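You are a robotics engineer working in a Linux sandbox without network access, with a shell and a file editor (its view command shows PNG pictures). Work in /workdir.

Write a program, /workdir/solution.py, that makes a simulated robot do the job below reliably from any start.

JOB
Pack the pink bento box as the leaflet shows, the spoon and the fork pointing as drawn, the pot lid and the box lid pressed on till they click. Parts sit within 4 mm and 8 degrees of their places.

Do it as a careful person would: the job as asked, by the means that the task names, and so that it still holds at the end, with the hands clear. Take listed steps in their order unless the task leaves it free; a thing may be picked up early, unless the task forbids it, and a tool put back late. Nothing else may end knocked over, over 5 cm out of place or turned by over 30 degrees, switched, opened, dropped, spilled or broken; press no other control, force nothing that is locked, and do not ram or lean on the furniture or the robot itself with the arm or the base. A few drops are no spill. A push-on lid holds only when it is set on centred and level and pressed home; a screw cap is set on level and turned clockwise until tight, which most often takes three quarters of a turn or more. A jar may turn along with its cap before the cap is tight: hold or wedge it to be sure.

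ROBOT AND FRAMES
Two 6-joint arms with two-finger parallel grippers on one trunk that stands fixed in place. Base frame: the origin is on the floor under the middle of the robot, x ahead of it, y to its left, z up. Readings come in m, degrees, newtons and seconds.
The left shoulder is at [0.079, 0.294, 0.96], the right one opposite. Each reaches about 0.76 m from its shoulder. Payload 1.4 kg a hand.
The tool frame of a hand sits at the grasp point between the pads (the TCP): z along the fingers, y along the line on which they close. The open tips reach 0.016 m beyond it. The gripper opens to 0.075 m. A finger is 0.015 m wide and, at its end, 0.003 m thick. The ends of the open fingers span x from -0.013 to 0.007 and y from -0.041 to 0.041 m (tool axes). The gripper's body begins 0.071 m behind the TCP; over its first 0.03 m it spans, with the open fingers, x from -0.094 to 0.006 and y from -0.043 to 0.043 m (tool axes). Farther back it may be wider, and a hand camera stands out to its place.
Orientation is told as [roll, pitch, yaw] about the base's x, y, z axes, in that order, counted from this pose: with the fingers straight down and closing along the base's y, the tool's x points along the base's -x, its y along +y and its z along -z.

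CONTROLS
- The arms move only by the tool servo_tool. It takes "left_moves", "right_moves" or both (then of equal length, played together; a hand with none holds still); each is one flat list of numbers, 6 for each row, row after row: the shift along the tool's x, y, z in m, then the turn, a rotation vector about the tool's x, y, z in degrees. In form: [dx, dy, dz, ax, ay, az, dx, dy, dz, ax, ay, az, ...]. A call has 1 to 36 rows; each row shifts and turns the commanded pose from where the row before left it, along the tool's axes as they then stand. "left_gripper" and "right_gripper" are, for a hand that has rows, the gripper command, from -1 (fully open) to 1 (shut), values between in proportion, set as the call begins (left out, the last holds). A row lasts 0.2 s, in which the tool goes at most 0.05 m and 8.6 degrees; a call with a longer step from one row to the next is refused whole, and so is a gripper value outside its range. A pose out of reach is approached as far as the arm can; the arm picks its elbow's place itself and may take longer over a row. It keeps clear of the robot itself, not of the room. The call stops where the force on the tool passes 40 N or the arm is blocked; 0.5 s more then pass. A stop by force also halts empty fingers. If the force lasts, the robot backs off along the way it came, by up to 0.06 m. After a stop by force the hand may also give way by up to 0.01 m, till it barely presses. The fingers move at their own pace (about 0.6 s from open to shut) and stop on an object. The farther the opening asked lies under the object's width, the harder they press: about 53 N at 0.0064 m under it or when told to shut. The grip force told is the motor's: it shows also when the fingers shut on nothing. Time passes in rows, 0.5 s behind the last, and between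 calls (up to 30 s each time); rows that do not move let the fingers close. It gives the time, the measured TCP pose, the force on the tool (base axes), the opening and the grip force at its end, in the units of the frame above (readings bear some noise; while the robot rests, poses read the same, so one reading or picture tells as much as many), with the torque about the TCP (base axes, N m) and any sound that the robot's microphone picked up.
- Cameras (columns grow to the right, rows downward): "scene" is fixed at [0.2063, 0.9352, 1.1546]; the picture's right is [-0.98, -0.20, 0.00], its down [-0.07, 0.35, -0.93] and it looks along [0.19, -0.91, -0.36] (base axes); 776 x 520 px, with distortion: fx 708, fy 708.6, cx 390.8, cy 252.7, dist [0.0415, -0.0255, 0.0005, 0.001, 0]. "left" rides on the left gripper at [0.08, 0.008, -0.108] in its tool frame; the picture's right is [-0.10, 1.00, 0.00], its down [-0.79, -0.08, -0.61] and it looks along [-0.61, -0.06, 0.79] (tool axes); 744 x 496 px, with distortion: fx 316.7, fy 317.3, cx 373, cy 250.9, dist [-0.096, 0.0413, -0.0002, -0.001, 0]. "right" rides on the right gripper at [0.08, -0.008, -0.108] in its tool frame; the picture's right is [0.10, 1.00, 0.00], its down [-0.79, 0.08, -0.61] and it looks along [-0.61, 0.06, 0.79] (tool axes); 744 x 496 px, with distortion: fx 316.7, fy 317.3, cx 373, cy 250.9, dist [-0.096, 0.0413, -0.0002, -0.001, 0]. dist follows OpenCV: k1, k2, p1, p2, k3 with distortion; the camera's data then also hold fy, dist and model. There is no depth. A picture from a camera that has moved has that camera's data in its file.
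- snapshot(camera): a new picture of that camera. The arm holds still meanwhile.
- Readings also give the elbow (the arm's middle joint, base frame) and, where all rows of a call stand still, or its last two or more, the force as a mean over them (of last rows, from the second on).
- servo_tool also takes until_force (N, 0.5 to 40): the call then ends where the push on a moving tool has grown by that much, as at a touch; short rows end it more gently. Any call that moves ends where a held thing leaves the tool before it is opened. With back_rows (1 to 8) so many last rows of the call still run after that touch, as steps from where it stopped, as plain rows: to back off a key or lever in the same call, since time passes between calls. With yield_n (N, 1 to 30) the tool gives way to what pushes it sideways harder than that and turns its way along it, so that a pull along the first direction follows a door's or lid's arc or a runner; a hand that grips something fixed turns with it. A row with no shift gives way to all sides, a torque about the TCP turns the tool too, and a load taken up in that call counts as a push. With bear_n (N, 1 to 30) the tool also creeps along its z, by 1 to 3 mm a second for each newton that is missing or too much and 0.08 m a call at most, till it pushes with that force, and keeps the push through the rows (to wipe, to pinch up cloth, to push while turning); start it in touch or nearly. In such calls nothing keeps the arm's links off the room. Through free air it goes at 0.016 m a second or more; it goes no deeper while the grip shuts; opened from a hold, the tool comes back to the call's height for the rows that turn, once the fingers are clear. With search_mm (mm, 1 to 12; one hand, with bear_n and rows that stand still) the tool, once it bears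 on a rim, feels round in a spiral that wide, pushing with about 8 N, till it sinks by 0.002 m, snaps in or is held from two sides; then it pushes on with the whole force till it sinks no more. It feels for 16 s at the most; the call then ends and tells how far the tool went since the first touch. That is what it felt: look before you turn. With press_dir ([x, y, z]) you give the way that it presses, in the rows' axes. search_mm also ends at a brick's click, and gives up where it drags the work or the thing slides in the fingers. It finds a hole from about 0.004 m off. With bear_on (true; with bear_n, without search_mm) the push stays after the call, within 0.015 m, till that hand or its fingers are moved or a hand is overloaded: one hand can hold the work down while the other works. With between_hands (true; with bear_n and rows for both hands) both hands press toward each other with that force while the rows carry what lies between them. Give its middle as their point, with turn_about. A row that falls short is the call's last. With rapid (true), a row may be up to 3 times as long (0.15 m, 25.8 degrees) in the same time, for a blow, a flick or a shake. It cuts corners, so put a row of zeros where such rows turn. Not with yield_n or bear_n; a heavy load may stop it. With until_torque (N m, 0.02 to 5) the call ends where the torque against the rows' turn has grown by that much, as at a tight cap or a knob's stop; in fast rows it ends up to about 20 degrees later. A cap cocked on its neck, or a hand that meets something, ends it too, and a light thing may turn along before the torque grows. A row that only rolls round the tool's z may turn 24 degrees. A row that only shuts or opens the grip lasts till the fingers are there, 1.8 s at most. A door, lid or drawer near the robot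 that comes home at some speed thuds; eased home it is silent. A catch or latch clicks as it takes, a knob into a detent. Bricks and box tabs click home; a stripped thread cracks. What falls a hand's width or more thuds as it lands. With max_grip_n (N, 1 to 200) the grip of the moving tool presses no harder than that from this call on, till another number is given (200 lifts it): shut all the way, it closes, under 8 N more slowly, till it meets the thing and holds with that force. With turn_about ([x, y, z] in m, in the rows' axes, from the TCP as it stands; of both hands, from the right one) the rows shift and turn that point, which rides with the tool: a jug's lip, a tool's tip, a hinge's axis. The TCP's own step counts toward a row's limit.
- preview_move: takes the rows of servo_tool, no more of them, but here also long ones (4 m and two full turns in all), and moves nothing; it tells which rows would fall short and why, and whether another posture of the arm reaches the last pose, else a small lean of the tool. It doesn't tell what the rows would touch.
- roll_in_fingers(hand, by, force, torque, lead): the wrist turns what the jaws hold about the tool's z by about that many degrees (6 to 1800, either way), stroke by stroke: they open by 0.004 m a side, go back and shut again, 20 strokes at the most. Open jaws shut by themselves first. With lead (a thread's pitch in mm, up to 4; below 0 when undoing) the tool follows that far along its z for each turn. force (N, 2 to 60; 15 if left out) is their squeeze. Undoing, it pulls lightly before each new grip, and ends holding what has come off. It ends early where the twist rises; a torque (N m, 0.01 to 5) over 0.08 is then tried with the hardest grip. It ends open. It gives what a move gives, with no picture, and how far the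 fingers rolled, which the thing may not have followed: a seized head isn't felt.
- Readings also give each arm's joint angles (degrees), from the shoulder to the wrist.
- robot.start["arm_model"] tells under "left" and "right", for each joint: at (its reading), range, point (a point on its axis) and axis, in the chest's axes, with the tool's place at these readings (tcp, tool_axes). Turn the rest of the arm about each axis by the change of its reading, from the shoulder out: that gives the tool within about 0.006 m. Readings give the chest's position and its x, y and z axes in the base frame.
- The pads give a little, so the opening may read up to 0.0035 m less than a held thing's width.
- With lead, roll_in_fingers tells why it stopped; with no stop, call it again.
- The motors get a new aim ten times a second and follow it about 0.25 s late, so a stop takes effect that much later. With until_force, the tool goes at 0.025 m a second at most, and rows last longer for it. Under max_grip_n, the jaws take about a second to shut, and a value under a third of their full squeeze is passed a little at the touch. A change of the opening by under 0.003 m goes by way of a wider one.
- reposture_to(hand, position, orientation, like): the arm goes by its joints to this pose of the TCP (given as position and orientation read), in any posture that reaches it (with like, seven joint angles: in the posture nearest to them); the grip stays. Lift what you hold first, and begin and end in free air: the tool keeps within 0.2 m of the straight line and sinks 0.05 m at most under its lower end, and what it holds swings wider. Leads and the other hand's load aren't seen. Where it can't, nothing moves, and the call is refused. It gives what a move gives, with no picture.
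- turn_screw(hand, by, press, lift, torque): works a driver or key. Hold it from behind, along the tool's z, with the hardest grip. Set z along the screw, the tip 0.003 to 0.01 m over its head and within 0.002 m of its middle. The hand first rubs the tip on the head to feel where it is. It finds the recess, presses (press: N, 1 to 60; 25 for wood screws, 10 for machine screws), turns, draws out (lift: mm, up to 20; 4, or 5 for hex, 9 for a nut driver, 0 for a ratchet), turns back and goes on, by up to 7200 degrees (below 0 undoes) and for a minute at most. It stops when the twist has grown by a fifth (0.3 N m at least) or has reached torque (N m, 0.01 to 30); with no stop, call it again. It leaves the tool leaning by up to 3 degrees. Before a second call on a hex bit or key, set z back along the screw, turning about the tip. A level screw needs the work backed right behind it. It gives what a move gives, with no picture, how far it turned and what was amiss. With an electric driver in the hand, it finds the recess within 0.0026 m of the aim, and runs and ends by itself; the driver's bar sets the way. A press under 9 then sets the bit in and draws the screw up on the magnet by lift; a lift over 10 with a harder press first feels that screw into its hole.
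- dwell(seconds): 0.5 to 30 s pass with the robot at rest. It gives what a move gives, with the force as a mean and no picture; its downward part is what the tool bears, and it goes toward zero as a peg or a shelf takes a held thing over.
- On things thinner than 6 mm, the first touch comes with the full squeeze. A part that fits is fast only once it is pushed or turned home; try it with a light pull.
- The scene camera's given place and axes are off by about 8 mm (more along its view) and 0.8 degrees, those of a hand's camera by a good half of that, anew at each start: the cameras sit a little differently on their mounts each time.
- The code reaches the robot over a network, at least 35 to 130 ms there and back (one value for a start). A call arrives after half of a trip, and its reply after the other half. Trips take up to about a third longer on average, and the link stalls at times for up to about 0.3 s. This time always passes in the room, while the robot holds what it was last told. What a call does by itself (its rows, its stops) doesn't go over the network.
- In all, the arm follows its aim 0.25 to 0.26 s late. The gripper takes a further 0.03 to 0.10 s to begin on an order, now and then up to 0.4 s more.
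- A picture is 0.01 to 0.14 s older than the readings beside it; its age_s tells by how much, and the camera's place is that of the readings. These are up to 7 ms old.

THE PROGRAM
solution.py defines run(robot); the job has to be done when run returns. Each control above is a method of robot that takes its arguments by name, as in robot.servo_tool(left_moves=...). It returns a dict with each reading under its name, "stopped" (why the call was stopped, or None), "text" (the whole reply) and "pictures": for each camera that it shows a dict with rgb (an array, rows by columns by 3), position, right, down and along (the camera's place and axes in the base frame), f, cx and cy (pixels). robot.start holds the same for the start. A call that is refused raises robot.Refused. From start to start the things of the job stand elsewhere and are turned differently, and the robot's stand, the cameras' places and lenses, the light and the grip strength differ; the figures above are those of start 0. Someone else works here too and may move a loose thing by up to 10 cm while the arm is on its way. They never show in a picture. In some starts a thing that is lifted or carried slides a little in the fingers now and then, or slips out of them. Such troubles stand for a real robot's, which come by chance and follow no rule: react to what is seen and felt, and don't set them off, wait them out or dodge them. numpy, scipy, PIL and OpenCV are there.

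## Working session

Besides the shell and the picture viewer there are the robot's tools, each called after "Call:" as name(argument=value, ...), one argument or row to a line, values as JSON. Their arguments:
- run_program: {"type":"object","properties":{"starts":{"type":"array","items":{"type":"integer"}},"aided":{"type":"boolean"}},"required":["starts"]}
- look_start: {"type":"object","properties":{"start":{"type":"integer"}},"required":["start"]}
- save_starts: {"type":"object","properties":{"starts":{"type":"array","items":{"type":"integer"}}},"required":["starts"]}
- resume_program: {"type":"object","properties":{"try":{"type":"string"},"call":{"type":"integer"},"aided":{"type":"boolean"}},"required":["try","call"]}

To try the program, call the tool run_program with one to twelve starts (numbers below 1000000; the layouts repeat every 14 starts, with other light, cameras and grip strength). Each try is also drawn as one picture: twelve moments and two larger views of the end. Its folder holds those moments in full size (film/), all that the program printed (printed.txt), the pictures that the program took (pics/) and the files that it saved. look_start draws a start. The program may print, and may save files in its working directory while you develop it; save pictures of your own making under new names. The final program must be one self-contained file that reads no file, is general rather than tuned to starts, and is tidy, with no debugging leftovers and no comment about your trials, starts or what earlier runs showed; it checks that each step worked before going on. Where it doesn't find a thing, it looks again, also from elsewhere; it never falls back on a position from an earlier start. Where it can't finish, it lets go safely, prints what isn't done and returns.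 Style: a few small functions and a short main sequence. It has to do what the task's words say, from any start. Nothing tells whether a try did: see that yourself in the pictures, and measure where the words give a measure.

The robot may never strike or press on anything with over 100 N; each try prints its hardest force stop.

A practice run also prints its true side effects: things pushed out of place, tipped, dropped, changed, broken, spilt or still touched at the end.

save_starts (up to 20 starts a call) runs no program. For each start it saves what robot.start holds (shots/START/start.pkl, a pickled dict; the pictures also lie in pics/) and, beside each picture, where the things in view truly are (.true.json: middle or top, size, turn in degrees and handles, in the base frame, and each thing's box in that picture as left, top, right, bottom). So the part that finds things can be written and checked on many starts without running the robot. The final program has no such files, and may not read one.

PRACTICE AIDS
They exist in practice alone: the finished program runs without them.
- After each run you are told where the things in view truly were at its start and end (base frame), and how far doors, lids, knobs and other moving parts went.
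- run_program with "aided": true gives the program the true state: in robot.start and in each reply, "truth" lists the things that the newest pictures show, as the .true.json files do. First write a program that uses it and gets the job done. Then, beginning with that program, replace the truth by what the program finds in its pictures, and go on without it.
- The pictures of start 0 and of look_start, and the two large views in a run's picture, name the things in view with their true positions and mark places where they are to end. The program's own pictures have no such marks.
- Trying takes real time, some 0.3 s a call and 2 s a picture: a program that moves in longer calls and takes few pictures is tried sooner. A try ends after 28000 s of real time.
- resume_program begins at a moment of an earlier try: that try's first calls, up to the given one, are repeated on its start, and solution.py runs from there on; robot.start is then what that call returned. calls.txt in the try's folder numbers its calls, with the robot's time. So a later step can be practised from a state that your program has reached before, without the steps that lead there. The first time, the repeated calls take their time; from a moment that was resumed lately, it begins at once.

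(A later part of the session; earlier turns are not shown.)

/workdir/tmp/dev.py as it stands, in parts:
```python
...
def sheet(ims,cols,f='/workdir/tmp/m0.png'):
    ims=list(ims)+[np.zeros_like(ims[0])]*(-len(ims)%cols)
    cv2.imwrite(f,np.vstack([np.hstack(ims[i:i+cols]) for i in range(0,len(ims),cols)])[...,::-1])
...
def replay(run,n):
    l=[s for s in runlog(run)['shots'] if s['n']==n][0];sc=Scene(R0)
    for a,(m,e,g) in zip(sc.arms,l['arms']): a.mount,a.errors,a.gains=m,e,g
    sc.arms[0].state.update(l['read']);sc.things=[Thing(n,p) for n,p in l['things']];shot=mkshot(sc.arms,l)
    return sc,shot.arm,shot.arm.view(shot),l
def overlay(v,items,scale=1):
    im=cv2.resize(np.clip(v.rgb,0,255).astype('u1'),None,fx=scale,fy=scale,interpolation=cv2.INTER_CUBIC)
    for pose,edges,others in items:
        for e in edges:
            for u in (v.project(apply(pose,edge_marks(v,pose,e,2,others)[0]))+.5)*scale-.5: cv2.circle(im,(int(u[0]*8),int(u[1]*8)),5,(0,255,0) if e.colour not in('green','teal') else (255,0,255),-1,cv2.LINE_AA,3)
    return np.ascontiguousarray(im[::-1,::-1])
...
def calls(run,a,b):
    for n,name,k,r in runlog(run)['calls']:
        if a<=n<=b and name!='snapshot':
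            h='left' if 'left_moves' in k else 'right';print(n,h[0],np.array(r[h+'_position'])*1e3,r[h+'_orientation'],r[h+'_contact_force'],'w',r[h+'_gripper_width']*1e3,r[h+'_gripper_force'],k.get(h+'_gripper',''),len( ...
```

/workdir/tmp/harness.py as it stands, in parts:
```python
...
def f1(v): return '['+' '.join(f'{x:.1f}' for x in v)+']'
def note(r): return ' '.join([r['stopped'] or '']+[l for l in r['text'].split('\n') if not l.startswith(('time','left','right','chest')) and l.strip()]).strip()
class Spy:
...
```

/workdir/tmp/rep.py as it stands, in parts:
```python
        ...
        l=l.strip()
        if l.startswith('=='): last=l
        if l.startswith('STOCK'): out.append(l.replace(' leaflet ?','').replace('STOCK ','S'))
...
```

```bash
cd /workdir/tmp; python rep.py 024
```

```text
# 024_start35 [27] !! stopped in row 28 (right hand): the arm was blocked; the comma;[29] !! stops so far: 1;[31] !! stops so far: 1;[33] !! stops so far: 1;[35] !! stops so far: 1;S18, yellow tray 6/0, short divider 8/-0, pot lid 6, spoon 6/-0;[36] !! stops so far: 1;[37] !! stops so far: 1;[39] !! stops so far: 1;[40] !! stops so far: 1;[41] !! stops so far: 1;[43] !! stops so far: 1;[44] !! stops so far: 1;[45] !! stops so far: 1;[46] !! stops so far: 1;[47] !! stops so far: 1;[48] !! stops so far: 1;SLID49;[50] !! stops so far: 1;[51] !! stops so far: 1;[52] !! stops so far: 1;[54] !! stops so far: 1;[55] !! stops so far: 1;[56] !! stops so far: 1;[57] !! stops so far: 1;[58] !! stops so far: 1;[59] !! stops so far: 1;[60] !! stops so far: 1;[61] !! stops so far: 1;[62] !! stops so far: 1;[63] !! stops so far: 1;[64] !! stops so far: 1;[65] !! stops so far: 1;[67] !! stops so far: 1;[68] !! stops so far: 1;[70] !! stops so far: 1;[71] !! stops so far: 1;[72] !! stops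 so far: 1;[73] !! stops so far: 1;!long divider lost;[75] !! stops so far: 1;[76] !! stops so far: 1;[77] !! stops so far: 1;[79] !! stops so far: 1;[81] !! stops so far: 1;[83] !! stops so far: 1;[84] !! stops so far: 1;[85] !! stops so far: 1;[87] !! stops so far: 1;[88] !! stops so far: 1;[89] !! stops so far: 1;[90] !! stops so far: 1;[91] !! stops so far: 1;[92] !! stops so far: 1;[94] !! stops so far: 1;[95] !! stops so far: 1;[96] !! stops so far: 1;[97] !! stops so far: 1;[98] !! stops so far: 1;[99] !! stops so far: 1;[101] !! stops so far: 1;[102] !! stops so far: 1;[103] !! stops so far: 1;[104] !! stops so far: 1;[105] !! stops so far: 1;[106] !! stops so far: 1;[107] !! stops so far: 1;[108] !! stops so far: 1;[109] !! stops so far: 1;!long divider does not slip in;[111] !! stops so far: 1;[112] !! stops so far: 1;[113] !! stops so far: 1;[115] !! stops so far: 1;[116] !! stops so far: 1;[117] !! stops so far: 1;[118] !! stops so far: 1;[119] !! stops so far: 1;[120] !! stops so far: 1;SLID121;[122] !! stops so far: 1;[123] !! stops so far: 1;[124] !! stops so far: 1;[126] !! stops so far: 1;[127] !! stops so far: 1;[128] !! stops so far: 1;[129] !! stops so far: 1;[130] !! stops so far: 1;[131] !! stops so far: 1;[132] !! stops so far: 1;[133] !! stops so far: 1;long [-0.0 -1.0] yaw -1.0;[135] !! stops so far: 1;[137] !! stops so far: 1;[139] !! stops so far: 1;[140] !! stops so far: 1;[141] !! stops so far: 1;[143] !! stops so far: 1;[144] !! stops so far: 1;[145] !! stops so far: 1;[146] !! stops so far: 1;[147] !! stops so far: 1;[148] !! stops so far: 1;[150] !! stops so far: 1;[151] !! stops so far: 1;[152] !! stops so far: 1;[153] !! stops so far: 1;[154] !! stops so far: 1;[156] !! stops so far: 1;[157] !! stops so far: 1;[158] !! stops so far: 1;[160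] !! stops so far: 1;[161] !! stops so far: 1;[162] !! stops so far: 1;[163] !! stops so far: 1;[164] !! stops so far: 1;[165] !! stops so far: 1;[166] !! stops so far: 1;[167] !! stops so far: 1;short [-0.3 1.0] yaw 1.0;[169] !! stops so far: 1;[171] !! stops so far: 1;[172] !! stops so far: 1;[173] !! stops so far: 1;[175] !! stops so far: 1;[176] !! stops so far: 1;[177] !! stops so far: 1;[178] !! stops so far: 1;[179] !! stops so far: 1;[180] !! stops so far: 1;[182] !! stops so far: 1;[183] !! stops so far: 1;[184] !! stops so far: 1;[186] !! stops so far: 1;[187] !! stops so far: 1;[188] !! stops so far: 1;[189] !! stops so far: 1;[190] !! stops so far: 1;[191] !! stops so far: 1;[192] !! stops so far: 1;[194] !! stops so far: 1;[195] !! stops so far: 1;[196] !! stops so far: 1;[197] !! stops so far: 1;[198] !! stops so far: 1;>roll;[200] !! stops so far: 1;[201] !! stops so far: 1;[203] !! stops so far: 1;[204] !! stops so far: 1;[205] !! stops so far: 1;[207] !! stops so far: 1;[208] !! stops so far: 1;[209] !! stops so far: 1;[210] !! stops so far: 1;[211] !! stops so far: 1;[212] !! stops so far: 1;[213] !! stops so far: 1;[214] !! stops so far: 1;[216] !! stops so far: 1;[217] !! stops so far: 1;[218] !! stops so far: 1;[219] !! stops so far: 1;[220] !! stops so far: 1;roll [0.4 -1.4];[222] !! stops so far: 1;[223] !! stops so far: 1;[225] !! stops so far: 1;[226] !! stops so far: 1;[227] !! stops so far: 1;[229] !! stops so far: 1;[230] !! stops so far: 1;[231] !! stops so far: 1;[232] !! stops so far: 1;[233] !! stops so far: 1;[234] !! stops so far: 1;[236] !! stops so far: 1;[237] !! stops so far: 1;[238] !! stops so far: 1;[240] !! stops so far: 1;[241] !! stops so far: 1;[242] !! stops so far: 1;[243] !! stops so far: 1;[244] !! stops so far: 1;[245] !!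 stops so far: 1;[246] !! stops so far: 1;[247] !! stops so far: 1;[249] !! stops so far: 1;[250] !! stops so far: 1;[251] !! stops so far: 1;[252] !! stops so far: 1;[253] !! stops so far: 1;roll [1.4 -0.6];[255] !! stops so far: 1;[257] !! stops so far: 1;[258] !! stops so far: 1;[259] !! stops so far: 1;[261] !! stops so far: 1;[262] !! stops so far: 1;[263] !! stops so far: 1;[264] !! stops so far: 1;[265] !! stops so far: 1;[266] !! stops so far: 1;[268] !! stops so far: 1;[269] !! stops so far: 1;[270] !! stops so far: 1;[272] !! stops so far: 1;[273] !! stops so far: 1;[274] !! stops so far: 1;[275] !! stops so far: 1;[277] !! stops so far: 1;[278] !! stops so far: 1;[279] !! stops so far: 1;[280] !! stops so far: 1;[281] !! stops so far: 1;roll [-1.6 -2.4];[283] !! stops so far: 1;[285] !! stops so far: 1;[286] !! stops so far: 1;[287] !! stops so far: 1;[289] !! stops so far: 1;[290] !! stops so far: 1;[291] !! stops so far: 1;[292] !! stops so far: 1;[293] !! stops so far: 1;[294] !! stops so far: 1;[296] !! stops so far: 1;[297] !! stops so far: 1;[298] !! stops so far: 1;[300] !! stops so far: 1;[301] !! stops so far: 1;[302] !! stops so far: 1;[303] !! stops so far: 1;[304] !! stops so far: 1;[305] !! stops so far: 1;[306] !! stops so far: 1;[308] !! stops so far: 1;[309] !! stops so far: 1;[310] !! stops so far: 1;[311] !! stops so far: 1;[312] !! stops so far: 1;roll [0.4 -2.6];stop;[314] !! stops so far: 1;[316] !! stops so far: 1;[317] !! stops so far: 1;[318] !! stops so far: 1;[320] !! stops so far: 1;[321] !! stops so far: 1;[322] !! stops so far: 1;[323] !! stops so far: 1;[324] !! stops so far: 1;[325] !! stops so far: 1;[327] !! stops so far: 1;[328] !! stops so far: 1;[329] !! stops so far: 1;[331] !! stops so far: 1;[332] !! stops so far: 1;[333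] !! stops so far: 1;[334] !! stops so far: 1;[335] !! stops so far: 1;[336] !! stops so far: 1;[337] !! stops so far: 1;[338] !! stops so far: 1;[339] !! stops so far: 1;[340] !! stops so far: 1;[341] !! stops so far: 1;[342] !! stops so far: 1;[344] !! stops so far: 1;[345] !! stops so far: 1;[346] !! stops so far: 1;[348] !! stops so far: 1;[349] !! stops so far: 1;[350] !! stops so far: 1;[351] !! stops so far: 1;[352] !! stops so far: 1;[353] !! stops so far: 1;[355] !! stops so far: 1;[356] !! stops so far: 1;[357] !! stops so far: 1;[359] !! stops so far: 1;[360] !! stops so far: 1;[361] !! stops so far: 1;[362] !! stops so far: 1;[363] !! stops so far: 1;[365] !! stops so far: 1;[366] !! stops so far: 1;[367] !! stops so far: 1;[368] !! stops so far: 1;[369] !! stops so far: 1;pot [0.7 -0.3];stop;[371] !! stops so far: 1;[372] !! stops so far: 1;[374] !! stops so far: 1;[375] !! stops so far: 1;[376] !! stops so far: 1;[378] !! stops so far: 1;[379] !! stops so far: 1;[380] !! stops so far: 1;[381] !! stops so far: 1;[382] !! stops so far: 1;[383] !! stops so far: 1;[385] !! stops so far: 1;[386] !! stops so far: 1;[387] !! stops so far: 1;[389] !! stops so far: 1;[390] !! stops so far: 1;[391] !! stops so far: 1;[392] !! stops so far: 1;[393] !! stops so far: 1;[394] !! stops so far: 1;[395] !! stops so far: 1;[396] !! stops so far: 1;[397] !! stops so far: 1;[398] !! stops so far: 1;[400] !! stops so far: 1;[401] !! stops so far: 1;[402] !! stops so far: 1;[404] !! stops so far: 1;[405] !! stops so far: 1;[406] !! stops so far: 1;[407] !! stops so far: 1;[408] !! stops so far: 1;[409] !! stops so far: 1;[411] !! stops so far: 1;[412] !! stops so far: 1;[413] !! stops so far: 1;[415] !! stops so far: 1;[416] !! stops so far: 1;[417] !! stops so far: 1;[418] !! stops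 so far: 1;[420] !! stops so far: 1;[421] !! stops so far: 1;[422] !! stops so far: 1;[423] !! stops so far: 1;[424] !! stops so far: 1;>roll;[426] !! stops so far: 1;[428] !! stops so far: 1;[429] !! stops so far: 1;[430] !! stops so far: 1;[432] !! stops so far: 1;[433] !! stops so far: 1;[434] !! stops so far: 1;[435] !! stops so far: 1;[436] !! stops so far: 1;[437] !! stops so far: 1;[439] !! stops so far: 1;[440] !! stops so far: 1;[441] !! stops so far: 1;[442] !! stops so far: 1;[443] !! stops so far: 1;cup [0.7 1.3];[445] !! stops so far: 1;[446] !! stops so far: 1;[448] !! stops so far: 1;[449] !! stops so far: 1;[450] !! stops so far: 1;[452] !! stops so far: 1;[453] !! stops so far: 1;[454] !! stops so far: 1;[455] !! stops so far: 1;[456] !! stops so far: 1;[457] !! stops so far: 1;[459] !! stops so far: 1;[460] !! stops so far: 1;[462] !! stops so far: 1;[463] !! stops so far: 1;[464] !! stops so far: 1;[465] !! stops so far: 1;[466] !! stops so far: 1;[468] !! stops so far: 1;[469] !! stops so far: 1;[470] !! stops so far: 1;[471] !! stops so far: 1;[472] !! stops so far: 1;[473] !! stops so far: 1;[474] !! stops so far: 1;[475] !! stops so far: 1;[476] !! stops so far: 1;[477] !! stops so far: 1;pot lid [-0.8 -0.0 1.0];[479] !! stops so far: 1;[481] !! stops so far: 1;[482] !! stops so far: 1;[483] !! stops so far: 1;[485] !! stops so far: 1;[486] !! stops so far: 1;[487] !! stops so far: 1;[488] !! stops so far: 1;[489] !! stops so far: 1;[490] !! stops so far: 1;[492] !! stops so far: 1;[493] !! stops so far: 1;[494] !! stops so far: 1;[496] !! stops so far: 1;[497] !! stops so far: 1;[498] !! stops so far: 1;[499] !! stops so far: 1;[501] !! stops so far: 1;[502] !! stops so far: 1;[503] !! stops so far: 1;[504] !! stops so far: 1;[505] !! stops so far: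 1;[507] !! stops so far: 1;[508] !! stops so far: 1;[510] !! stops so far: 1;[512] !! stops so far: 1;[513] !! stops so far: 1;[515] !! stops so far: 1;[516] !! stops so far: 1;[518] !! stops so far: 1;[519] !! stops so far: 1;[521] !! stops so far: 1;[523] !! stops so far: 1;[525] !! stops so far: 1;[527] !! stops so far: 1;[529] !! stops so far: 1;[531] !! stops so far: 1;[533] !! stops so far: 1;[535] !! stops so far: 1;[537] !! stops so far: 1;[539] !! stops so far: 1;[540] !! stops so far: 1;[542] !! stops so far: 1;[546] !! stops so far: 1;[548] !! stops so far: 1;[550] !! stops so far: 1;[552] !! stops so far: 1;[554] !! stops so far: 1;[556] !! stops so far: 1;[558] !! stops so far: 1;Trouble: the tomato is nowhere to be seen; step 9 tomato call 477 t=696 cpu=143
# 024_start36 S18 leaflet 160/-1;SLID132;long [-1.0 0.0];SLID173;short [-0.3 1.0];>roll;roll [-1.6 -2.4];roll [1.4 1.4];roll [1.4 -0.4];roll [-0.6 -2.6];pot [0.7 -1.3];cup [1.7 -0.7];!pot lid nogrip;2x(!box lost;!box lost);!pot lid does not get to its place;SLID446;>roll;pot lid [-0.3 -0.3 1.0];>cup;tomato [-0.3 2.3];ALL 1.5 2.0 1.5 2.7 0.4 1.5 0.4 2.3;deck [-1.0 1.0];stop;fork [1.0 1.0 0.5] yaw 1.0;spoon [0.0 -1.0 0.5];lid [0.0 0.0 1.0] yaw 1.0; step 14  call 700 t=997 cpu=179
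# 024_start37 S18;stop;SLID103;long [0.0 0.0] yaw 1.0;short [-1.3 0.3] yaw -1.0;SLID225;roll [0.8 -2.0];roll [1.9 -1.2];2x(>roll);roll [0.8 -1.3];SLID359;roll [-0.1 -1.5];pot [2.2 -0.1];SLID416;cup [1.2 0.5];pot lid [1.2 1.9 1.0];Trouble: the tomato is nowhere to be seen; step 9 tomato call 462 t=670 cpu=139
# 024_start38 S18, roll 6;long [-1.0 0.0];short [-1.3 0.0];2x(>roll;>roll);roll [3.4 -11.4];roll [1.4 -0.6];roll [0.4 0.6];roll [0.4 -0.6];pot [-0.3 0.7];cup [0.7 1.3];pot lid [0.7 1.7 1.0];Trouble: the tomato is nowhere to be seen; step 9 tomato call 471 t=671 cpu=155
# 024_start39 S18;long [0.0 1.0];short [-0.3 -0.0];roll [0.4 -0.4];roll [2.9 0.7];2x(>roll);!roll nogrip;>roll;!roll lost;3x(>roll);roll [6.7 2.7];roll [0.8 -0.9];pot [0.2 1.0];cup [1.1 2.6];pot lid [0.2 1.0 1.0];!tomato lost;!tomato nogrip;Trouble: the tomato is nowhere to be seen; step 9 tomato call 463 t=691 cpu=164
# 024_start40 S18, pot 7, long divider 6/-3;long [0.0 0.0] yaw 1.0;short [0.7 0.2] yaw -1.0;!roll lost;roll [1.4 -2.4];>roll;roll [1.4 0.4];!roll has met something;roll [0.4 2.6];roll [1.4 -1.6];stop;SLID304;pot [0.7 0.7];cup [1.7 0.3];pot lid [-1.3 -0.3 1.0];Trouble: the tomato is nowhere to be seen; step 9 tomato call 406 t=620 cpu=139
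# 024_start41 S18;!long divider lost;long [-1.0 0.0];short [0.7 -1.2];roll [1.0 -2.8];roll [2.9 -1.9];roll [0.9 0.5];>roll;roll [0.9 -0.7];pot [-0.8 0.4];cup [1.2 0.1];pot lid [0.2 0.5 1.0];!tomato nogrip;tomato [1.2 -0.9 -8.0] tilt 165;ALL 2.6 1.0 1.7 0.9 0.5 319.3 0.5 1.5;!deck slipped out;[530] !! stopped in row 2 (right hand): the held thing left the tool; ;deck [-1.0 1.0];fork [2.0 1.1 0.5];stop;2x(>spoon);spoon [1.0 0.1 0.5];lid [0.0 0.0 1.0] yaw 1.0; step 14  call 719 t=1146 cpu=194
```

```bash
cd /workdir/tmp; sed -i "s/if not l.startswith(('time','left','right','chest'))/if not l.startswith(('time','left','right','chest','stops so far'))/" harness.py; sed -i "s/        if l.startswith('=='): last=l/        if 'stops so far' in l and 'stopped' not in l: continue\n        if l.startswith('=='): last=l/" rep.py; for s in 37 40 36; do echo "#### $s"; awk '/== step 9/,/== step 10/' /workdir/runs/024_start$s/log.txt | grep -v "stops so far" | cut -c1-230 | head -24; done
```

```text
#### 37
== step 9 tomato call 462 t=670 cpu=139
  plan tomato left 0.1 [336. 380. 770. -60.  15.   0.] b121 -> 4.7 [369. -27. 786. -69.  16.  -0.] b76 
   [465] fit tomato 0.97/1.00 moved [3.2 6.9 3.9 -0.0 -0.0 0.5] true [1.7 5.0 3.9 -0.0 -0.0 0.0] tilt 0
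   [469] fit tomato 0.83/1.00 moved [0.2 0.3 -2.2 0.0 0.0 0.4] true [1.9 5.3 1.7 -0.0 0.0 0.0] tilt 0
   [472] gripped w 25.8 slid [-1.1 0.0 -2.3 0.0 -0.0 0.0]
   [476] fit box 0.93/0.87 moved [0.4 2.5 1.2 0.1 0.2 -0.2] true [-1.1 2.8 0.7 0.8 0.0 -0.1] tilt 0
   [476] look 0.64,0.62,0.60/0.96 [0.1 0.1 0.3 -0.0 0.2 -0.0] true [-3.1 -0.8 54.0] yaw 0.0 tilt 1 off [-2.4 -2.7 56.4 -0.1 -0.1 -0.1] F [0.9 0.2 1.6] w 25.8
   [477] go z51.0 x0.0 off [-2.7 -1.4 51.4 0.1 0.2 0.2] F [0.8 -0.5 -0.1] w 25.8
   [478] go z38.0 x0.0 off [1.1 0.7 37.9 -0.2 -0.2 -0.0] F [0.9 -0.2 1.5] w 25.8
   [479] go z25.0 x0.0 off [-0.8 -0.2 24.9 -0.0 -0.1 0.1] F [-0.1 -0.9 0.5] w 25.8
   [480] fit box 0.88/0.82 moved [-1.1 -0.1 -0.5 0.1 0.1 0.1] true [-2.2 2.7 0.2 0.9 0.2 -0.0] tilt 0
   [480] look 0.27,0.22,0.23/0.99 [-0.0 0.0 0.0 -0.0 -0.0 -0.0] true [-0.0 2.2 23.0] yaw 0.0 tilt 1 off [0.1 -0.1 25.5 -0.1 -0.2 -0.0] F [-0.1 -0.9 0.5] w 25.8
   [481] go z19.0 x0.0 off [0.7 0.2 18.9 -0.1 0.3 -0.1] F [-0.4 1.1 0.0] w 25.8
   [482] go z13.0 off [-0.6 -0.4 12.3 0.2 0.2 0.2] F [0.3 0.2 1.0] w 25.8
   [483] go z8.0 off [0.1 0.8 8.1 0.2 0.2 -0.0] F [-0.4 0.7 -0.7] w 25.8
   [484] goT z2.0 off [0.6 -1.5 2.4 -0.2 -0.3 0.1] F [-0.7 -0.5 0.8] w 25.8
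   [485] goT z2.0 off [0.9 -0.9 2.8 -0.1 -0.1 0.1] F [-0.6 0.6 0.5] w 25.8
   [486] goT z2.0 off [0.7 -1.2 2.4 -0.2 -0.2 -0.1] F [-1.2 1.9 0.1] w 25.8
   [487] before release true [-0.0 2.2 -1.0] yaw 0.0 tilt 1 off [0.7 -1.2 2.4 -0.2 -0.2 -0.1] F [-1.2 1.9 0.1] w 25.8
   [493] fit box 0.89/0.90 moved [0.9 -3.6 -0.7 -0.2 -0.3 -0.1] true [-1.4 0.1 -0.6 0.7 -0.2 -0.2] tilt 0
   [493] INSPECT l roll 0.07/0.88 -=[0.9 -1.0 0.0]; roll 0.54/0.76 [1.3 -1.4]=[1.9 -1.2 0.0]; roll 0.35/0.50 -=[0.9 -0.3 0.0]; roll 0.69/0.88 [-1.3 -1.1]=[-1.1 -0.5 0.0]; cup 0.00/0.91 -=[-16.7 3.8 91.0]; pot lid 0.93/1.00 [0.8 2.
   [496] fit box 0.86/0.94 moved [3.6 0.1 0.7 -1.0 -0.2 0.1] true [2.2 0.2 0.1 -0.3 -0.4 -0.0] tilt 0
   [496] INSPECT r roll 0.51/0.79 [0.6 -1.9]=[0.9 -1.0 0.0]; roll 0.52/0.68 [1.8 -1.6]=[1.9 -1.2 0.0]; roll 0.53/0.63 [0.2 -1.0]=[0.9 -0.3 0.0]; roll 0.47/0.92 [-1.0 -1.0]=[-1.1 -0.5 0.0]; cup 0.00/0.68 -=[111.0 -359.5 210.0]; pot
   [498] fit tomato 0.02/0.51 moved [6.5 -3.4 -0.4 0.0 0.0 0.0] true [381.6 -25.5 -214.0 -0.2 0.4 -0.0] tilt 6
#### 40
== step 9 tomato call 406 t=620 cpu=139
  plan tomato left 0.0 [490. 196. 774.  -2.  20.  -0.] b83 -> 3.7 [ 366.   24.  787. -109.   21.   -0.] b84 
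   [409] fit tomato 0.96/1.00 moved [0.1 0.8 -1.1 0.0 0.0 0.2] true [1.1 0.5 -1.1 0.0 0.0 0.0] tilt 0
   [413] fit tomato 0.88/1.00 moved [-0.7 0.0 0.8 -0.0 -0.0 -0.4] true [0.4 0.5 -0.4 0.0 -0.0 0.0] tilt 0
   [416] gripped w 25.9 slid [1.1 0.0 0.9 0.0 0.3 0.0]
   [420] fit box 0.86/0.84 moved [1.2 2.7 1.1 0.1 -0.2 -0.5] true [3.2 1.5 1.9 0.9 -0.6 0.2] tilt 0
   [420] look 0.41,0.42,0.42/0.93 [-1.5 -0.1 -0.8 0.0 -0.1 0.0] true [-1.0 -2.4 58.0] yaw -0.0 tilt 1 off [-1.9 -2.1 57.1 -0.1 0.4 1.1] F [0.0 -1.1 0.4] w 25.9
   [421] go z51.0 x0.0 off [-2.7 0.6 53.1 0.3 0.6 -0.1] F [-0.2 0.3 1.0] w 25.9
   [422] go z38.0 x0.0 off [-0.5 0.6 37.8 0.1 -0.3 0.0] F [-0.1 -1.3 0.5] w 25.9
   [423] go z25.0 x0.0 off [1.0 -1.9 25.2 -0.2 0.1 0.0] F [1.4 -1.1 0.4] w 25.9
   [424] fit box 0.74/0.79 moved [0.2 0.2 0.1 0.0 0.1 0.1] true [3.5 1.8 2.1 0.9 -0.4 0.3] tilt 0
   [424] look 0.28,0.14,0.14/0.92 [0.0 0.0 0.0 -0.0 0.0 0.0] true [2.0 -2.4 26.0] yaw -0.0 tilt 0 off [0.7 -2.1 25.2 -0.2 0.0 -0.1] F [1.4 -1.1 0.4] w 25.9
   [425] go z19.0 x0.0 off [0.6 -0.2 19.6 -0.0 -0.2 -0.2] F [-1.3 1.3 0.5] w 25.9
   [426] go z13.0 off [-0.8 1.2 13.8 0.0 0.0 0.1] F [1.1 -1.3 0.5] w 25.9
   [427] go z8.0 off [0.3 0.8 7.8 0.0 0.0 -0.1] F [0.1 1.0 0.7] w 25.9
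   [428] goT z2.0 off [0.1 0.5 0.7 0.1 0.1 -0.1] F [0.0 0.4 0.4] w 25.9
   [429] before release true [1.0 0.6 2.0] yaw -0.0 tilt 1 off [0.1 0.5 0.7 0.1 0.1 -0.1] F [0.0 0.4 0.4] w 25.9
   [435] fit box 0.85/0.89 moved [-2.0 -2.7 -1.5 0.0 0.2 -0.0] true [1.5 0.0 0.5 1.0 -0.2 0.2] tilt 0
   [435] INSPECT l roll 0.08/0.65 -=[1.4 -1.4 0.0]; roll 0.54/0.80 [0.2 -0.4]=[1.4 -0.6 0.0]; roll 0.72/0.44 [-0.4 2.0]=[0.4 1.6 0.0]; roll 0.64/0.86 [-0.2 -2.1]=[1.4 -2.6 0.0]; cup 0.05/0.93 -=[-6.3 5.3 86.0]; pot lid 0.65/1.00 [
   [438] fit box 0.80/0.93 moved [-0.7 -1.1 0.1 -1.4 -0.1 -0.3] true [0.8 -1.1 0.6 -0.4 -0.3 -0.1] tilt 0
   [438] INSPECT r roll 0.57/0.80 [0.6 -1.6]=[1.4 -1.4 0.0]; roll 0.57/0.78 [0.6 -0.4]=[1.4 -0.6 0.0]; roll 0.69/0.64 [-1.0 2.2]=[0.4 1.6 0.0]; roll 0.63/0.91 [0.3 -2.2]=[1.4 -2.6 0.0]; cup 0.00/0.67 -=[27.7 61.3 -9.0]; pot lid 0.
   [441] fit tomato 0.20/1.00 moved [2.3 6.9 0.7 -0.0 0.0 0.1] true [2.2 16.7 8.8 -0.5 0.3 -0.0] tilt 83
   [441] fit tomato 0.26/0.46 moved [-11.0 1.2 -0.5 -0.0 -0.0 0.1] true [-14.3 -9.6 7.6 -0.0 -0.0 0.0] tilt 83
   [441] fit tomato 0.00/0.00 moved [0.0 0.0 0.0 0.0 0.0 0.0] true [91.7 -108.3 8.1 0.0 0.0 0.0] tilt 83
#### 36
== step 9 tomato call 511 t=743 cpu=150
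  plan tomato left 0.0 [416. 250. 774.   0.  20.   0.] b107 -> 3.7 [351.  26. 788. -70.  21.  -0.] b94 
   [514] fit tomato 0.97/1.00 moved [4.0 -0.1 0.1 0.0 0.0 0.1] true [1.0 1.9 0.1 0.0 0.0 0.0] tilt 0
   [518] fit tomato 0.93/1.00 moved [0.3 -1.2 -0.3 0.1 -0.0 -0.2] true [1.3 0.7 -0.2 0.1 0.0 -0.0] tilt 0
   [521] gripped w 25.0 slid [0.6 0.0 -0.5 0.0 0.3 0.0]
   [525] fit box 0.92/0.91 moved [-1.2 0.9 0.8 0.3 0.3 0.3] true [0.3 1.2 1.7 1.1 0.1 0.2] tilt 0
   [525] look 0.68,0.70,0.72/0.92 [1.4 0.2 -3.1 -0.0 -0.2 0.0] true [-4.1 -2.4 57.0] yaw -0.0 tilt 0 off [-3.8 -3.7 58.9 -0.3 0.2 0.7] F [1.2 -0.5 0.7] w 25.0
   [526] go z51.0 x0.0 off [0.6 0.1 51.2 -0.2 -0.2 -0.0] F [1.2 -0.3 0.6] w 25.0
   [527] go z38.0 x0.0 off [-0.1 0.7 38.7 0.4 0.2 -0.1] F [-1.0 -0.1 0.9] w 25.0
   [528] go z25.0 x0.0 off [1.1 0.4 24.3 0.1 0.1 -0.2] F [-1.4 0.6 0.6] w 25.0
   [529] fit box 0.83/0.85 moved [0.8 1.3 -0.3 -0.0 -0.0 -0.0] true [1.1 2.5 1.5 1.1 0.0 0.1] tilt 0
   [529] look 0.51,0.55,0.56/0.92 [-1.0 -0.2 1.0 0.1 0.1 -0.0] true [-0.1 1.6 22.0] yaw -0.0 tilt 1 off [0.2 0.3 23.9 -0.0 -0.0 -0.2] F [-1.4 0.6 0.6] w 25.0
   [530] go z19.0 x0.0 off [-0.8 -0.1 19.2 -0.1 -0.1 0.1] F [-0.6 -0.3 0.8] w 25.0
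   [531] go z13.0 off [1.2 0.3 12.1 0.2 -0.0 -0.2] F [0.8 -0.4 0.1] w 25.0
   [532] go z8.0 off [-0.2 -1.5 8.6 -0.3 -0.0 0.2] F [-0.5 0.0 0.2] w 25.0
   [533] goT z2.0 off [-0.1 0.5 2.6 0.0 0.1 -0.1] F [0.3 0.3 -0.3] w 25.0
   [534] before release true [-0.1 1.6 1.0] yaw -0.0 tilt 1 off [-0.1 0.5 2.6 0.0 0.1 -0.1] F [0.3 0.3 -0.3] w 25.0
   [540] fit box 0.86/0.93 moved [-0.4 -3.3 -0.9 -0.3 -0.2 0.1] true [0.6 -0.8 0.5 0.8 -0.2 0.2] tilt 0
   [540] INSPECT l roll 0.56/0.80 [-0.4 -1.2]=[-0.6 -1.4 0.0]; roll 0.55/0.80 [0.8 1.8]=[1.4 1.4 0.0]; roll 0.66/0.90 [1.6 0.2]=[1.4 -0.4 0.0]; roll 0.69/0.66 [-1.3 -1.6]=[-0.6 -2.6 0.0]; cup 0.84/0.75 [3.7 -0.7]=[3.7 -0.7 0.0]; p
  SHIFT cup [3.5 -0.6]
   [543] fit box 0.97/0.49 moved [-0.1 -2.8 -1.1 -1.4 -0.4 -0.1] true [0.5 -3.6 -0.7 -0.6 -0.6 0.1] tilt 0
   [547] fit box 0.78/0.50 moved [-2.6 1.8 -0.3 0.2 -0.1 -0.1] true [-2.0 -1.8 -1.0 -0.4 -0.7 0.0] tilt 0
   [550] gripped w 42.1 slid [0.2 0.0 0.4 0.0 0.0 0.0]
   [551] goT z2.0 off [2.4 0.3 1.5 0.3 -0.2 0.5] F [-1.2 -0.7 -0.9] w 42.1
```

```bash
cd /workdir/tmp; cat > q.py <<'EOF'
from dev import *
calls('024_start40',428,436)
calls('024_start36',533,540)
ims=[]
for run,n in [('024_start40',429),('024_start40',435),('024_start37',487),('024_start37',493)]:
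    sc,a,v,l=replay(run,n);im=overlay(v,[],2)[100:600,440:1040];ims.append(np.ascontiguousarray(im))
sheet(ims,2)
EOF
python q.py; python st.py 022 tomato; diff <(grep -n tomato src_old3/*.py | cut -d: -f3-) <(grep -n tomato src/*.py | cut -d: -f3-) | cut -c1-200 | head -20
```

```text
428 l [366.5  18.7 787.7] [0.9, -20.3, -111.2] [0.0, 0.4, 0.4] w 25.9 6.7  2 
430 l [366.9  18.2 787.4] [1.1, -20.4, -111.3] [1.2, -1.0, 0.2] w 25.9 6.1  2 
431 l [366.9  18.2 787.5] [1.1, -20.4, -111.3] [0.1, 0.7, 0.5] w 32.2 0.0 0.11999999999999988 2 
432 l [367.9  24.6 804.5] [1.2, -20.3, -111.7] [-0.2, -0.2, -1.2] w 32.2 0.1  4 
433 l [368.2  26.  849.1] [1.0, -20.3, -111.5] [1.4, -0.6, -1.2] w 32.2 0.1  3 
434 l [377.9  12.3 881.1] [0.8, -5.7, -43.7] [-2.4, 2.7, -0.6] w 33.2 0.1 -1.0 12 
436 l [250.3 329.3 998.9] [1.5, -10.2, -1.1] [0.4, 0.2, 0.3] w 74.6 0.1 -1.0 18 
533 l [351.6  21.7 786.5] [0.5, -20.2, -69.3] [0.3, 0.3, -0.3] w 25.0 7.0  2 
535 l [351.8  22.3 786.3] [0.5, -20.1, -69.4] [-0.6, 1.1, -0.3] w 25.0 7.0  2 
536 l [351.6  22.2 786.7] [0.5, -20.1, -69.3] [-0.2, 1.0, 1.3] w 32.5 0.1 0.11999999999999988 2 
537 l [348.   28.3 805.3] [0.4, -20.2, -69.7] [1.9, -2.0, -2.1] w 33.300000000000004 0.0  3 
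538 l [347.5  27.7 850.1] [0.5, -20.2, -69.9] [-0.9, 0.0, -1.3] w 33.300000000000004 0.0  3 
539 l [366.2  16.8 881.3] [1.2, -4.6, -42.4] [-1.7, 3.2, -1.5] w 74.80000000000001 0.1 -1.0 9 
## tomato | plan yaw tilt bend | true-believed at looks... | before release: believed, error | end-before
28 l [-78 20 -1] b77 0.78[0.8 -1.3 -0.2] 0.67[1.1 -1.1 -0.4] | [0.7 -0.5 13.1] e[1.1 -1.7 -0.1] | d[0.9 -0.1] end[2.7 -2.3] insp 0.70/1.00 [-0.5 0.7]
30 l [-78 20 0] b78 0.57[1. -0.9 -0.4] 0.42[1.6 -3.6 1.5] | [0.4 0.9 12.5] e[1.6 -2.8 0.5] | d[0.6 -2.4] end[2.6 -4.3] insp 0.54/0.89 [-0.5 -0.3]
33 l [-98 45 -1] b100 0.60[0.7 -1.7 -0.3] 0.35[2.3 -0.4 0. ] | [0.6 7.5 18.9] e[2. 0. 0.1] | d[-2.2 0.6] end[0.4 8.1] insp 0.51/1.00 [0.4 0.8]
34 l [-86 20 0] b77 0.60[1.2 -0.5 -0.3] 0.62[1.1 0.8 -0.6] | [0. -0.7 12.4] e[1.2 0.5 -1.4] | d[-1. -1.8] end[0.2 -2. ] insp 0.47/0.93 [-0.6 -0.5]
3,9c3,9
<     'tomato': Hold(27, 8, 0, 0, [(0, 0, 7, 0)]),
<     Step('tomato', 43.3, -28.3, 7, 0, lay_in_cup),
< LOOSE = ('roll', 'pot', 'cup', 'pot lid', 'tomato', 'fork', 'spoon')  # nothing guides these to their places
<     """Shifts the loose things till they all sit well at their places. The pot goes by its lid, the tomato by its cup."""
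<         tomato = misses.pop(named.get('tomato'), None)
<         if tomato is not None and named['cup'] in misses and norm(tomato) > 3.3 * MM:
<             misses[named['cup']] = tomato * (1 + 1 * MM / norm(tomato)) / 2 + misses[named['cup']] / 2
---
>     'tomato': Hold(8, 0, 0, [Spot(0, 0, 7.5, 27)]),
>     Step('tomato', 43.3, -28.3, 7, 0, lay_in_cup, drop=10),  # the fingers would jam in the cup
> LOOSE = {'roll': 2.8, 'pot': 5, 'cup': 2, 'pot lid': 2.8, 'tomato': np.inf, 'fork': 2.8, 'spoon': 2.8}
>     """The things to shift, each with its miss. The pot goes by its lid, and the tomato with its cup."""
>     cup, tomato, pot, lid = (scene.named(name)[0] for name in ('cup', 'tomato', 'pot', 'pot lid'))
>     if tomato in scene.packed:
>         both = [misses[thing] for thing in (cup, tomato) if thing in misses]
```

View /workdir/tmp/m0.png

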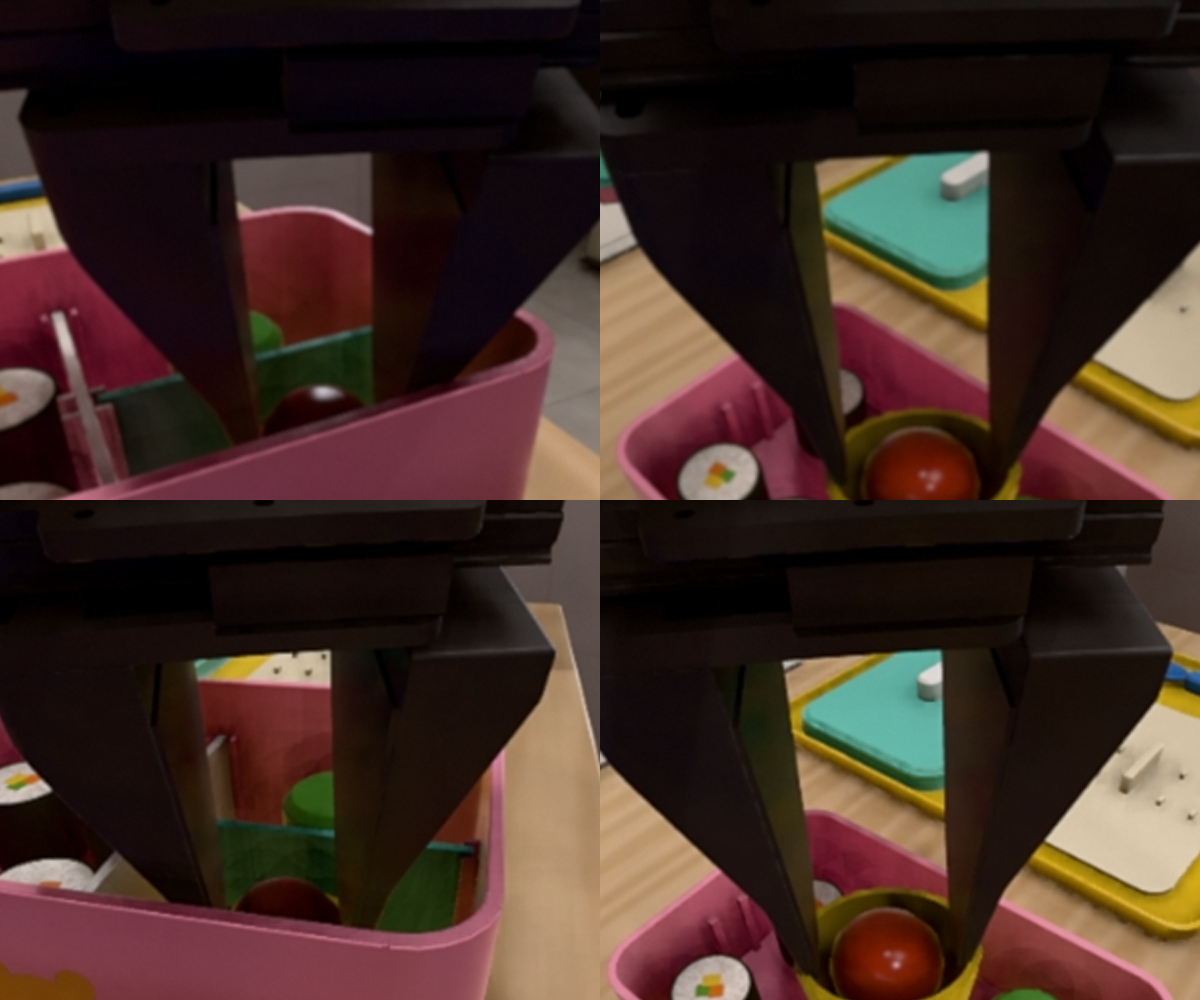

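```bash
cd /workdir/tmp; L(){ grep -v "!! stops so far" /workdir/runs/024_start$1/log.txt | awk "/== step $2 /,/== step $(($2+1)) /" | cut -c1-${3:-200}; }; echo "#38"; L 38 2 | grep -v " go z" | head -40; echo "#39";  L 39 4 260 | grep -v " go z" | head -34
```

```text
#38
== step 2 roll call 186 t=282 cpu=99
  plan roll left 0.1 [412. 227. 783.  49.  20.   0.] b101 -> 1.8 [418. -24. 786. -10.  20.  -7.] b72 
   [189] fit roll 0.78/1.00 moved [-0.3 1.4 -0.7 -0.3 0.6 -0.2] true [0.7 1.5 -0.7 -0.3 0.6 0.0] tilt 0
   [193] fit roll 0.85/1.00 moved [-0.6 -1.7 0.9 -0.1 0.3 0.7] true [0.1 -0.2 0.2 -0.4 0.9 0.0] tilt 0
   [196] gripped w 32.9 slid [1.4 0.0 -0.3 0.0 0.2 0.0]
   [200] fit box 0.87/0.45 moved [1.9 3.2 0.1 -0.3 -0.0 -0.5] true [2.7 2.2 1.3 0.2 -0.3 -0.6] tilt 0
   [200] look 0.70,0.70,0.71/0.94 [-1.3 -0.1 -0.6 -0.1 1.0 0.0] true [-7.6 -5.4 66.2] yaw 0.0 tilt 6 off [-8.3 -3.5 68.2 0.1 -0.7 1.0] F [0.4 -0.3 0.6] w 32.9
   [204] fit box 0.83/0.46 moved [0.1 -0.1 0.4 -0.2 0.0 -0.0] true [2.8 2.1 1.7 -0.0 -0.3 -0.6] tilt 0
   [204] look 0.70,0.69,0.69/0.88 [0.0 0.0 -0.2 0.1 -0.6 -0.0] true [-1.6 -1.4 23.2] yaw 0.0 tilt 6 off [-3.7 0.2 24.9 0.5 0.6 0.2] F [0.1 -0.1 0.2] w 32.9
   [208] goT z2.0 off [1.0 -0.9 -0.1 -0.2 -0.1 -0.1] F [-3.3 1.7 0.0] w 32.9
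   [209] goT z2.0 off [1.4 -1.1 0.8 -0.2 -0.1 -0.1] F [1.1 -0.8 -1.1] w 32.9
   [210] goT z2.0 off [0.5 -0.5 0.8 -0.1 -0.2 -0.1] F [-0.1 1.4 0.4] w 32.9
   [211] before release true [2.4 -1.4 -0.8] yaw 0.0 tilt 6 off [0.5 -0.5 0.8 -0.1 -0.2 -0.1] F [-0.1 1.4 0.4] w 32.9
   [217] fit box 0.74/0.94 moved [-0.4 -0.9 -0.1 0.6 -0.0 0.2] true [2.4 1.1 1.6 0.5 -0.3 -0.4] tilt 0
   [217] INSPECT l roll 0.56/0.67 [3.6 -1.8]=[3.4 -1.4 0.0]
  SHIFT roll [3.6 -1.8]
   [219] fit box 0.90/0.57 moved [-1.1 -1.2 -0.1 -0.3 -0.1 0.2] true [1.3 -0.1 1.5 0.3 -0.4 -0.2] tilt 0
   [223] fit box 0.79/0.44 moved [0.5 -0.1 0.1 -0.1 0.0 -0.1] true [1.8 -0.2 1.6 0.2 -0.4 -0.4] tilt 0
   [226] gripped w 33.6 slid [0.5 0.0 0.4 0.0 0.2 0.0]
   [227] goT z2.0 off [1.2 -1.3 3.5 -0.3 -0.2 -0.3] F [-2.7 1.6 -0.1] w 33.6
   [228] goT z2.0 off [0.4 0.0 3.3 0.1 0.1 -0.1] F [2.4 -1.7 0.0] w 33.6
   [229] before release true [-1.6 -2.4 3.1] yaw -0.0 tilt 0 off [0.4 0.0 3.3 0.1 0.1 -0.1] F [2.4 -1.7 0.0] w 33.6
   [235] fit box 0.75/0.93 moved [0.5 1.0 -0.2 0.4 0.1 -0.1] true [2.3 0.8 1.4 0.6 -0.2 -0.5] tilt 0
   [235] INSPECT l roll 0.62/0.81 [-1.9 -2.3]=[-1.6 -2.4 0.0]
  SHIFT roll [-1.9 -2.3]
   [237] fit box 0.85/0.53 moved [0.0 1.6 0.2 -0.1 0.1 -0.0] true [2.3 2.4 1.6 0.5 -0.2 -0.5] tilt 0
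   [241] fit box 0.71/0.33 moved [0.3 -1.1 0.2 -0.4 0.0 0.3] true [2.6 1.3 1.8 0.1 -0.1 -0.2] tilt 0
   [244] gripped w 33.7 slid [0.5 0.0 0.7 0.0 -0.1 0.0]
   [245] goT z2.0 off [-1.3 0.1 1.1 0.1 -0.0 0.1] F [2.9 -0.2 -0.4] w 33.7
   [246] goT z2.0 off [-0.1 -0.6 1.3 -0.1 -0.1 0.0] F [1.3 -1.0 -1.4] w 33.7
   [247] before release true [0.4 -4.4 -0.4] yaw -0.0 tilt 0 off [-0.1 -0.6 1.3 -0.1 -0.1 0.0] F [1.3 -1.0 -1.4] w 33.7
   [253] fit box 0.74/0.94 moved [-0.7 -0.5 -0.1 0.5 -0.1 -0.1] true [1.9 0.7 1.7 0.6 -0.2 -0.4] tilt 0
   [253] INSPECT l roll 0.57/0.80 [0.1 -4.6]=[0.4 -4.4 0.0]
  SHIFT roll [0.1 -4.6]
   [256] fit box 0.89/0.57 moved [-0.2 -0.5 0.4 -0.3 -0.1 0.1] true [1.7 0.2 2.0 0.2 -0.4 -0.3] tilt 0
   [260] fit box 0.77/0.43 moved [0.2 -0.3 -0.4 0.2 -0.2 -0.2] true [1.9 -0.0 1.6 0.4 -0.6 -0.5] tilt 0
   [263] gripped w 33.6 slid [1.4 0.0 2.0 0.0 0.3 0.0]
   [264] goT z2.0 off [-0.0 -0.1 5.4 -0.0 0.2 -0.0] F [-2.7 0.6 0.3] w 33.6
   [265] goT z2.0 off [-3.5 2.1 6.0 0.5 0.7 0.0] F [0.1 0.5 0.1] w 33.6
   [266] goT z2.0 off [0.5 -0.2 2.5 -0.1 -0.0 -0.0] F [-2.0 0.6 -0.8] w 33.6
#39
== step 4 roll call 216 t=349 cpu=108
  plan roll left 0.3 [454. 342. 783.   1.  30.  -0.] b109 -> 2.8 [455. -23. 786.  -9.  30.  -6.] b76 
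   [219] fit roll 0.72/1.00 moved [1.0 -3.5 0.0 0.1 0.9 -1.4] true [1.3 -0.1 0.0 0.1 0.9 -0.0] tilt 0
   [223] fit roll 0.80/1.00 moved [-1.9 0.5 1.5 0.2 0.4 1.4] true [-0.6 0.4 1.6 0.3 1.3 -0.0] tilt 0
   [226] gripped w 32.6 slid [1.6 0.0 -0.3 0.0 0.4 0.0]
   [230] fit box 0.99/0.37 moved [-1.7 -0.3 -0.3 -0.1 0.2 0.2] true [0.7 1.0 0.7 0.2 -0.3 -0.2] tilt 0
   [230] look 0.70,0.69,0.57/0.94 [-1.0 0.1 -2.4 -0.1 -0.3 0.0] true [2.9 -0.3 67.2] yaw 0.0 tilt 6 off [2.5 0.5 70.8 0.1 0.5 -0.5] F [0.7 -0.6 1.0] w 32.6
   [234] fit box 0.87/0.42 moved [-1.0 -1.3 0.8 -0.2 -0.3 0.1] true [-0.3 -0.3 1.4 -0.0 -0.6 -0.1] tilt 0
   [234] look 0.64,0.64,0.48/0.94 [-0.1 -0.0 0.1 0.0 0.1 -0.0] true [2.9 -0.3 23.2] yaw 0.0 tilt 6 off [3.0 0.6 26.0 0.2 0.2 -0.0] F [-1.0 0.6 0.8] w 32.6
   [238] goT z2.0 off [0.8 -1.3 1.6 -0.4 -0.2 -0.2] F [-0.5 0.7 0.2] w 32.6
   [239] goT z2.0 off [-0.6 -0.6 2.7 -0.1 -0.1 0.0] F [0.6 -0.2 0.1] w 32.6
   [240] before release true [-1.2 -1.3 -0.8] yaw 0.0 tilt 6 off [-0.6 -0.6 2.7 -0.1 -0.1 0.0] F [0.6 -0.2 0.1] w 32.6
   [246] fit box 0.85/0.94 moved [2.9 1.8 -0.2 0.4 0.1 -0.4] true [2.6 1.6 1.2 0.4 -0.5 -0.5] tilt 0
   [246] INSPECT l roll 0.58/0.78 [0.3 0.2]=[1.9 -0.0 0.0]; roll 0.62/0.77 [1.6 0.5]=[2.9 0.7 0.0]; roll 0.66/0.93 [0.2 -3.1]=[0.8 -2.3 0.0]
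  SHIFT roll [0.2 -3.1]
   [248] fit box 0.96/0.45 moved [-2.0 0.0 0.1 -0.2 0.1 0.1] true [0.6 1.6 1.3 0.2 -0.4 -0.4] tilt 0
   [252] fit box 0.79/0.35 moved [1.7 -0.0 0.2 -0.1 0.1 -0.0] true [2.3 1.5 1.5 0.1 -0.3 -0.4] tilt 0
   [255] gripped w 33.0 slid [1.8 0.0 0.7 0.0 0.1 0.0]
   [256] goT z2.0 off [0.6 -2.6 0.9 -0.1 -0.2 0.0] F [-0.4 -0.2 -0.8] w 33.0
   [257] goT z2.0 off [1.0 -2.6 1.8 -0.3 -0.5 0.2] F [0.4 -0.2 -0.3] w 33.0
   [258] goT z2.0 off [0.2 -2.2 1.1 0.1 -0.1 0.1] F [0.3 -1.2 -1.3] w 33.0
   [259] goT z2.0 off [0.7 -2.4 0.7 -0.1 -0.3 0.2] F [-0.4 1.0 0.7] w 33.0
   [260] goT z2.0 off [0.6 -2.6 1.2 -0.2 -0.3 0.1] F [-0.4 1.0 0.4] w 33.0
   [261] before release true [2.8 -2.3 -0.2] yaw -0.0 tilt 0 off [0.6 -2.6 1.2 -0.2 -0.3 0.1] F [-0.4 1.0 0.4] w 33.0
   [267] fit box 0.86/0.94 moved [0.4 -0.2 -0.6 0.3 -0.2 -0.1] true [2.8 1.4 1.0 0.4 -0.6 -0.5] tilt 0
   [267] INSPECT l roll 0.51/0.78 [0.4 0.4]=[1.9 -0.0 0.0]; roll 0.64/0.75 [1.7 0.3]=[2.9 0.7 0.0]; roll 0.66/0.92 [1.6 -2.8]=[2.8 -2.3 0.0]
  SHIFT roll [1.6 -2.8]
   [269] fit box 0.94/0.47 moved [-5.0 -0.4 1.0 0.1 0.2 0.4] true [-2.3 0.9 1.9 0.5 -0.4 -0.1] tilt 0
   [273] fit box 0.78/0.46 moved [0.2 0.3 0.2 -0.2 0.0 -0.5] true [-1.1 0.2 2.1 0.3 -0.3 0.4] tilt 0
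Trying again: the roll was not gripped.
   [280] fit box 0.87/0.93 moved [-0.6 3.4 -1.7 0.1 -0.1 -0.8] true [2.3 0.6 0.4 0.4 -0.4 -0.4] tilt 0
   [280] INSPECT l roll 0.55/0.77 [1.1 -0.4]=[1.4 -0.4 0.0]; roll 0.64/0.73 [2.0 0.2]=[2.4 -0.6 0.0]; roll 0.74/0.84 [9.1 9.3]=[10.4 9.6 0.0]
  SHIFT roll [9.1 9.3]
   [282] fit box 0.97/0.36 moved [-3.9 -0.7 0.7 0.4 -0.4 -0.5] true [-1.6 -0.0 1.2 0.8 -0.8 -0.9] tilt 0
```

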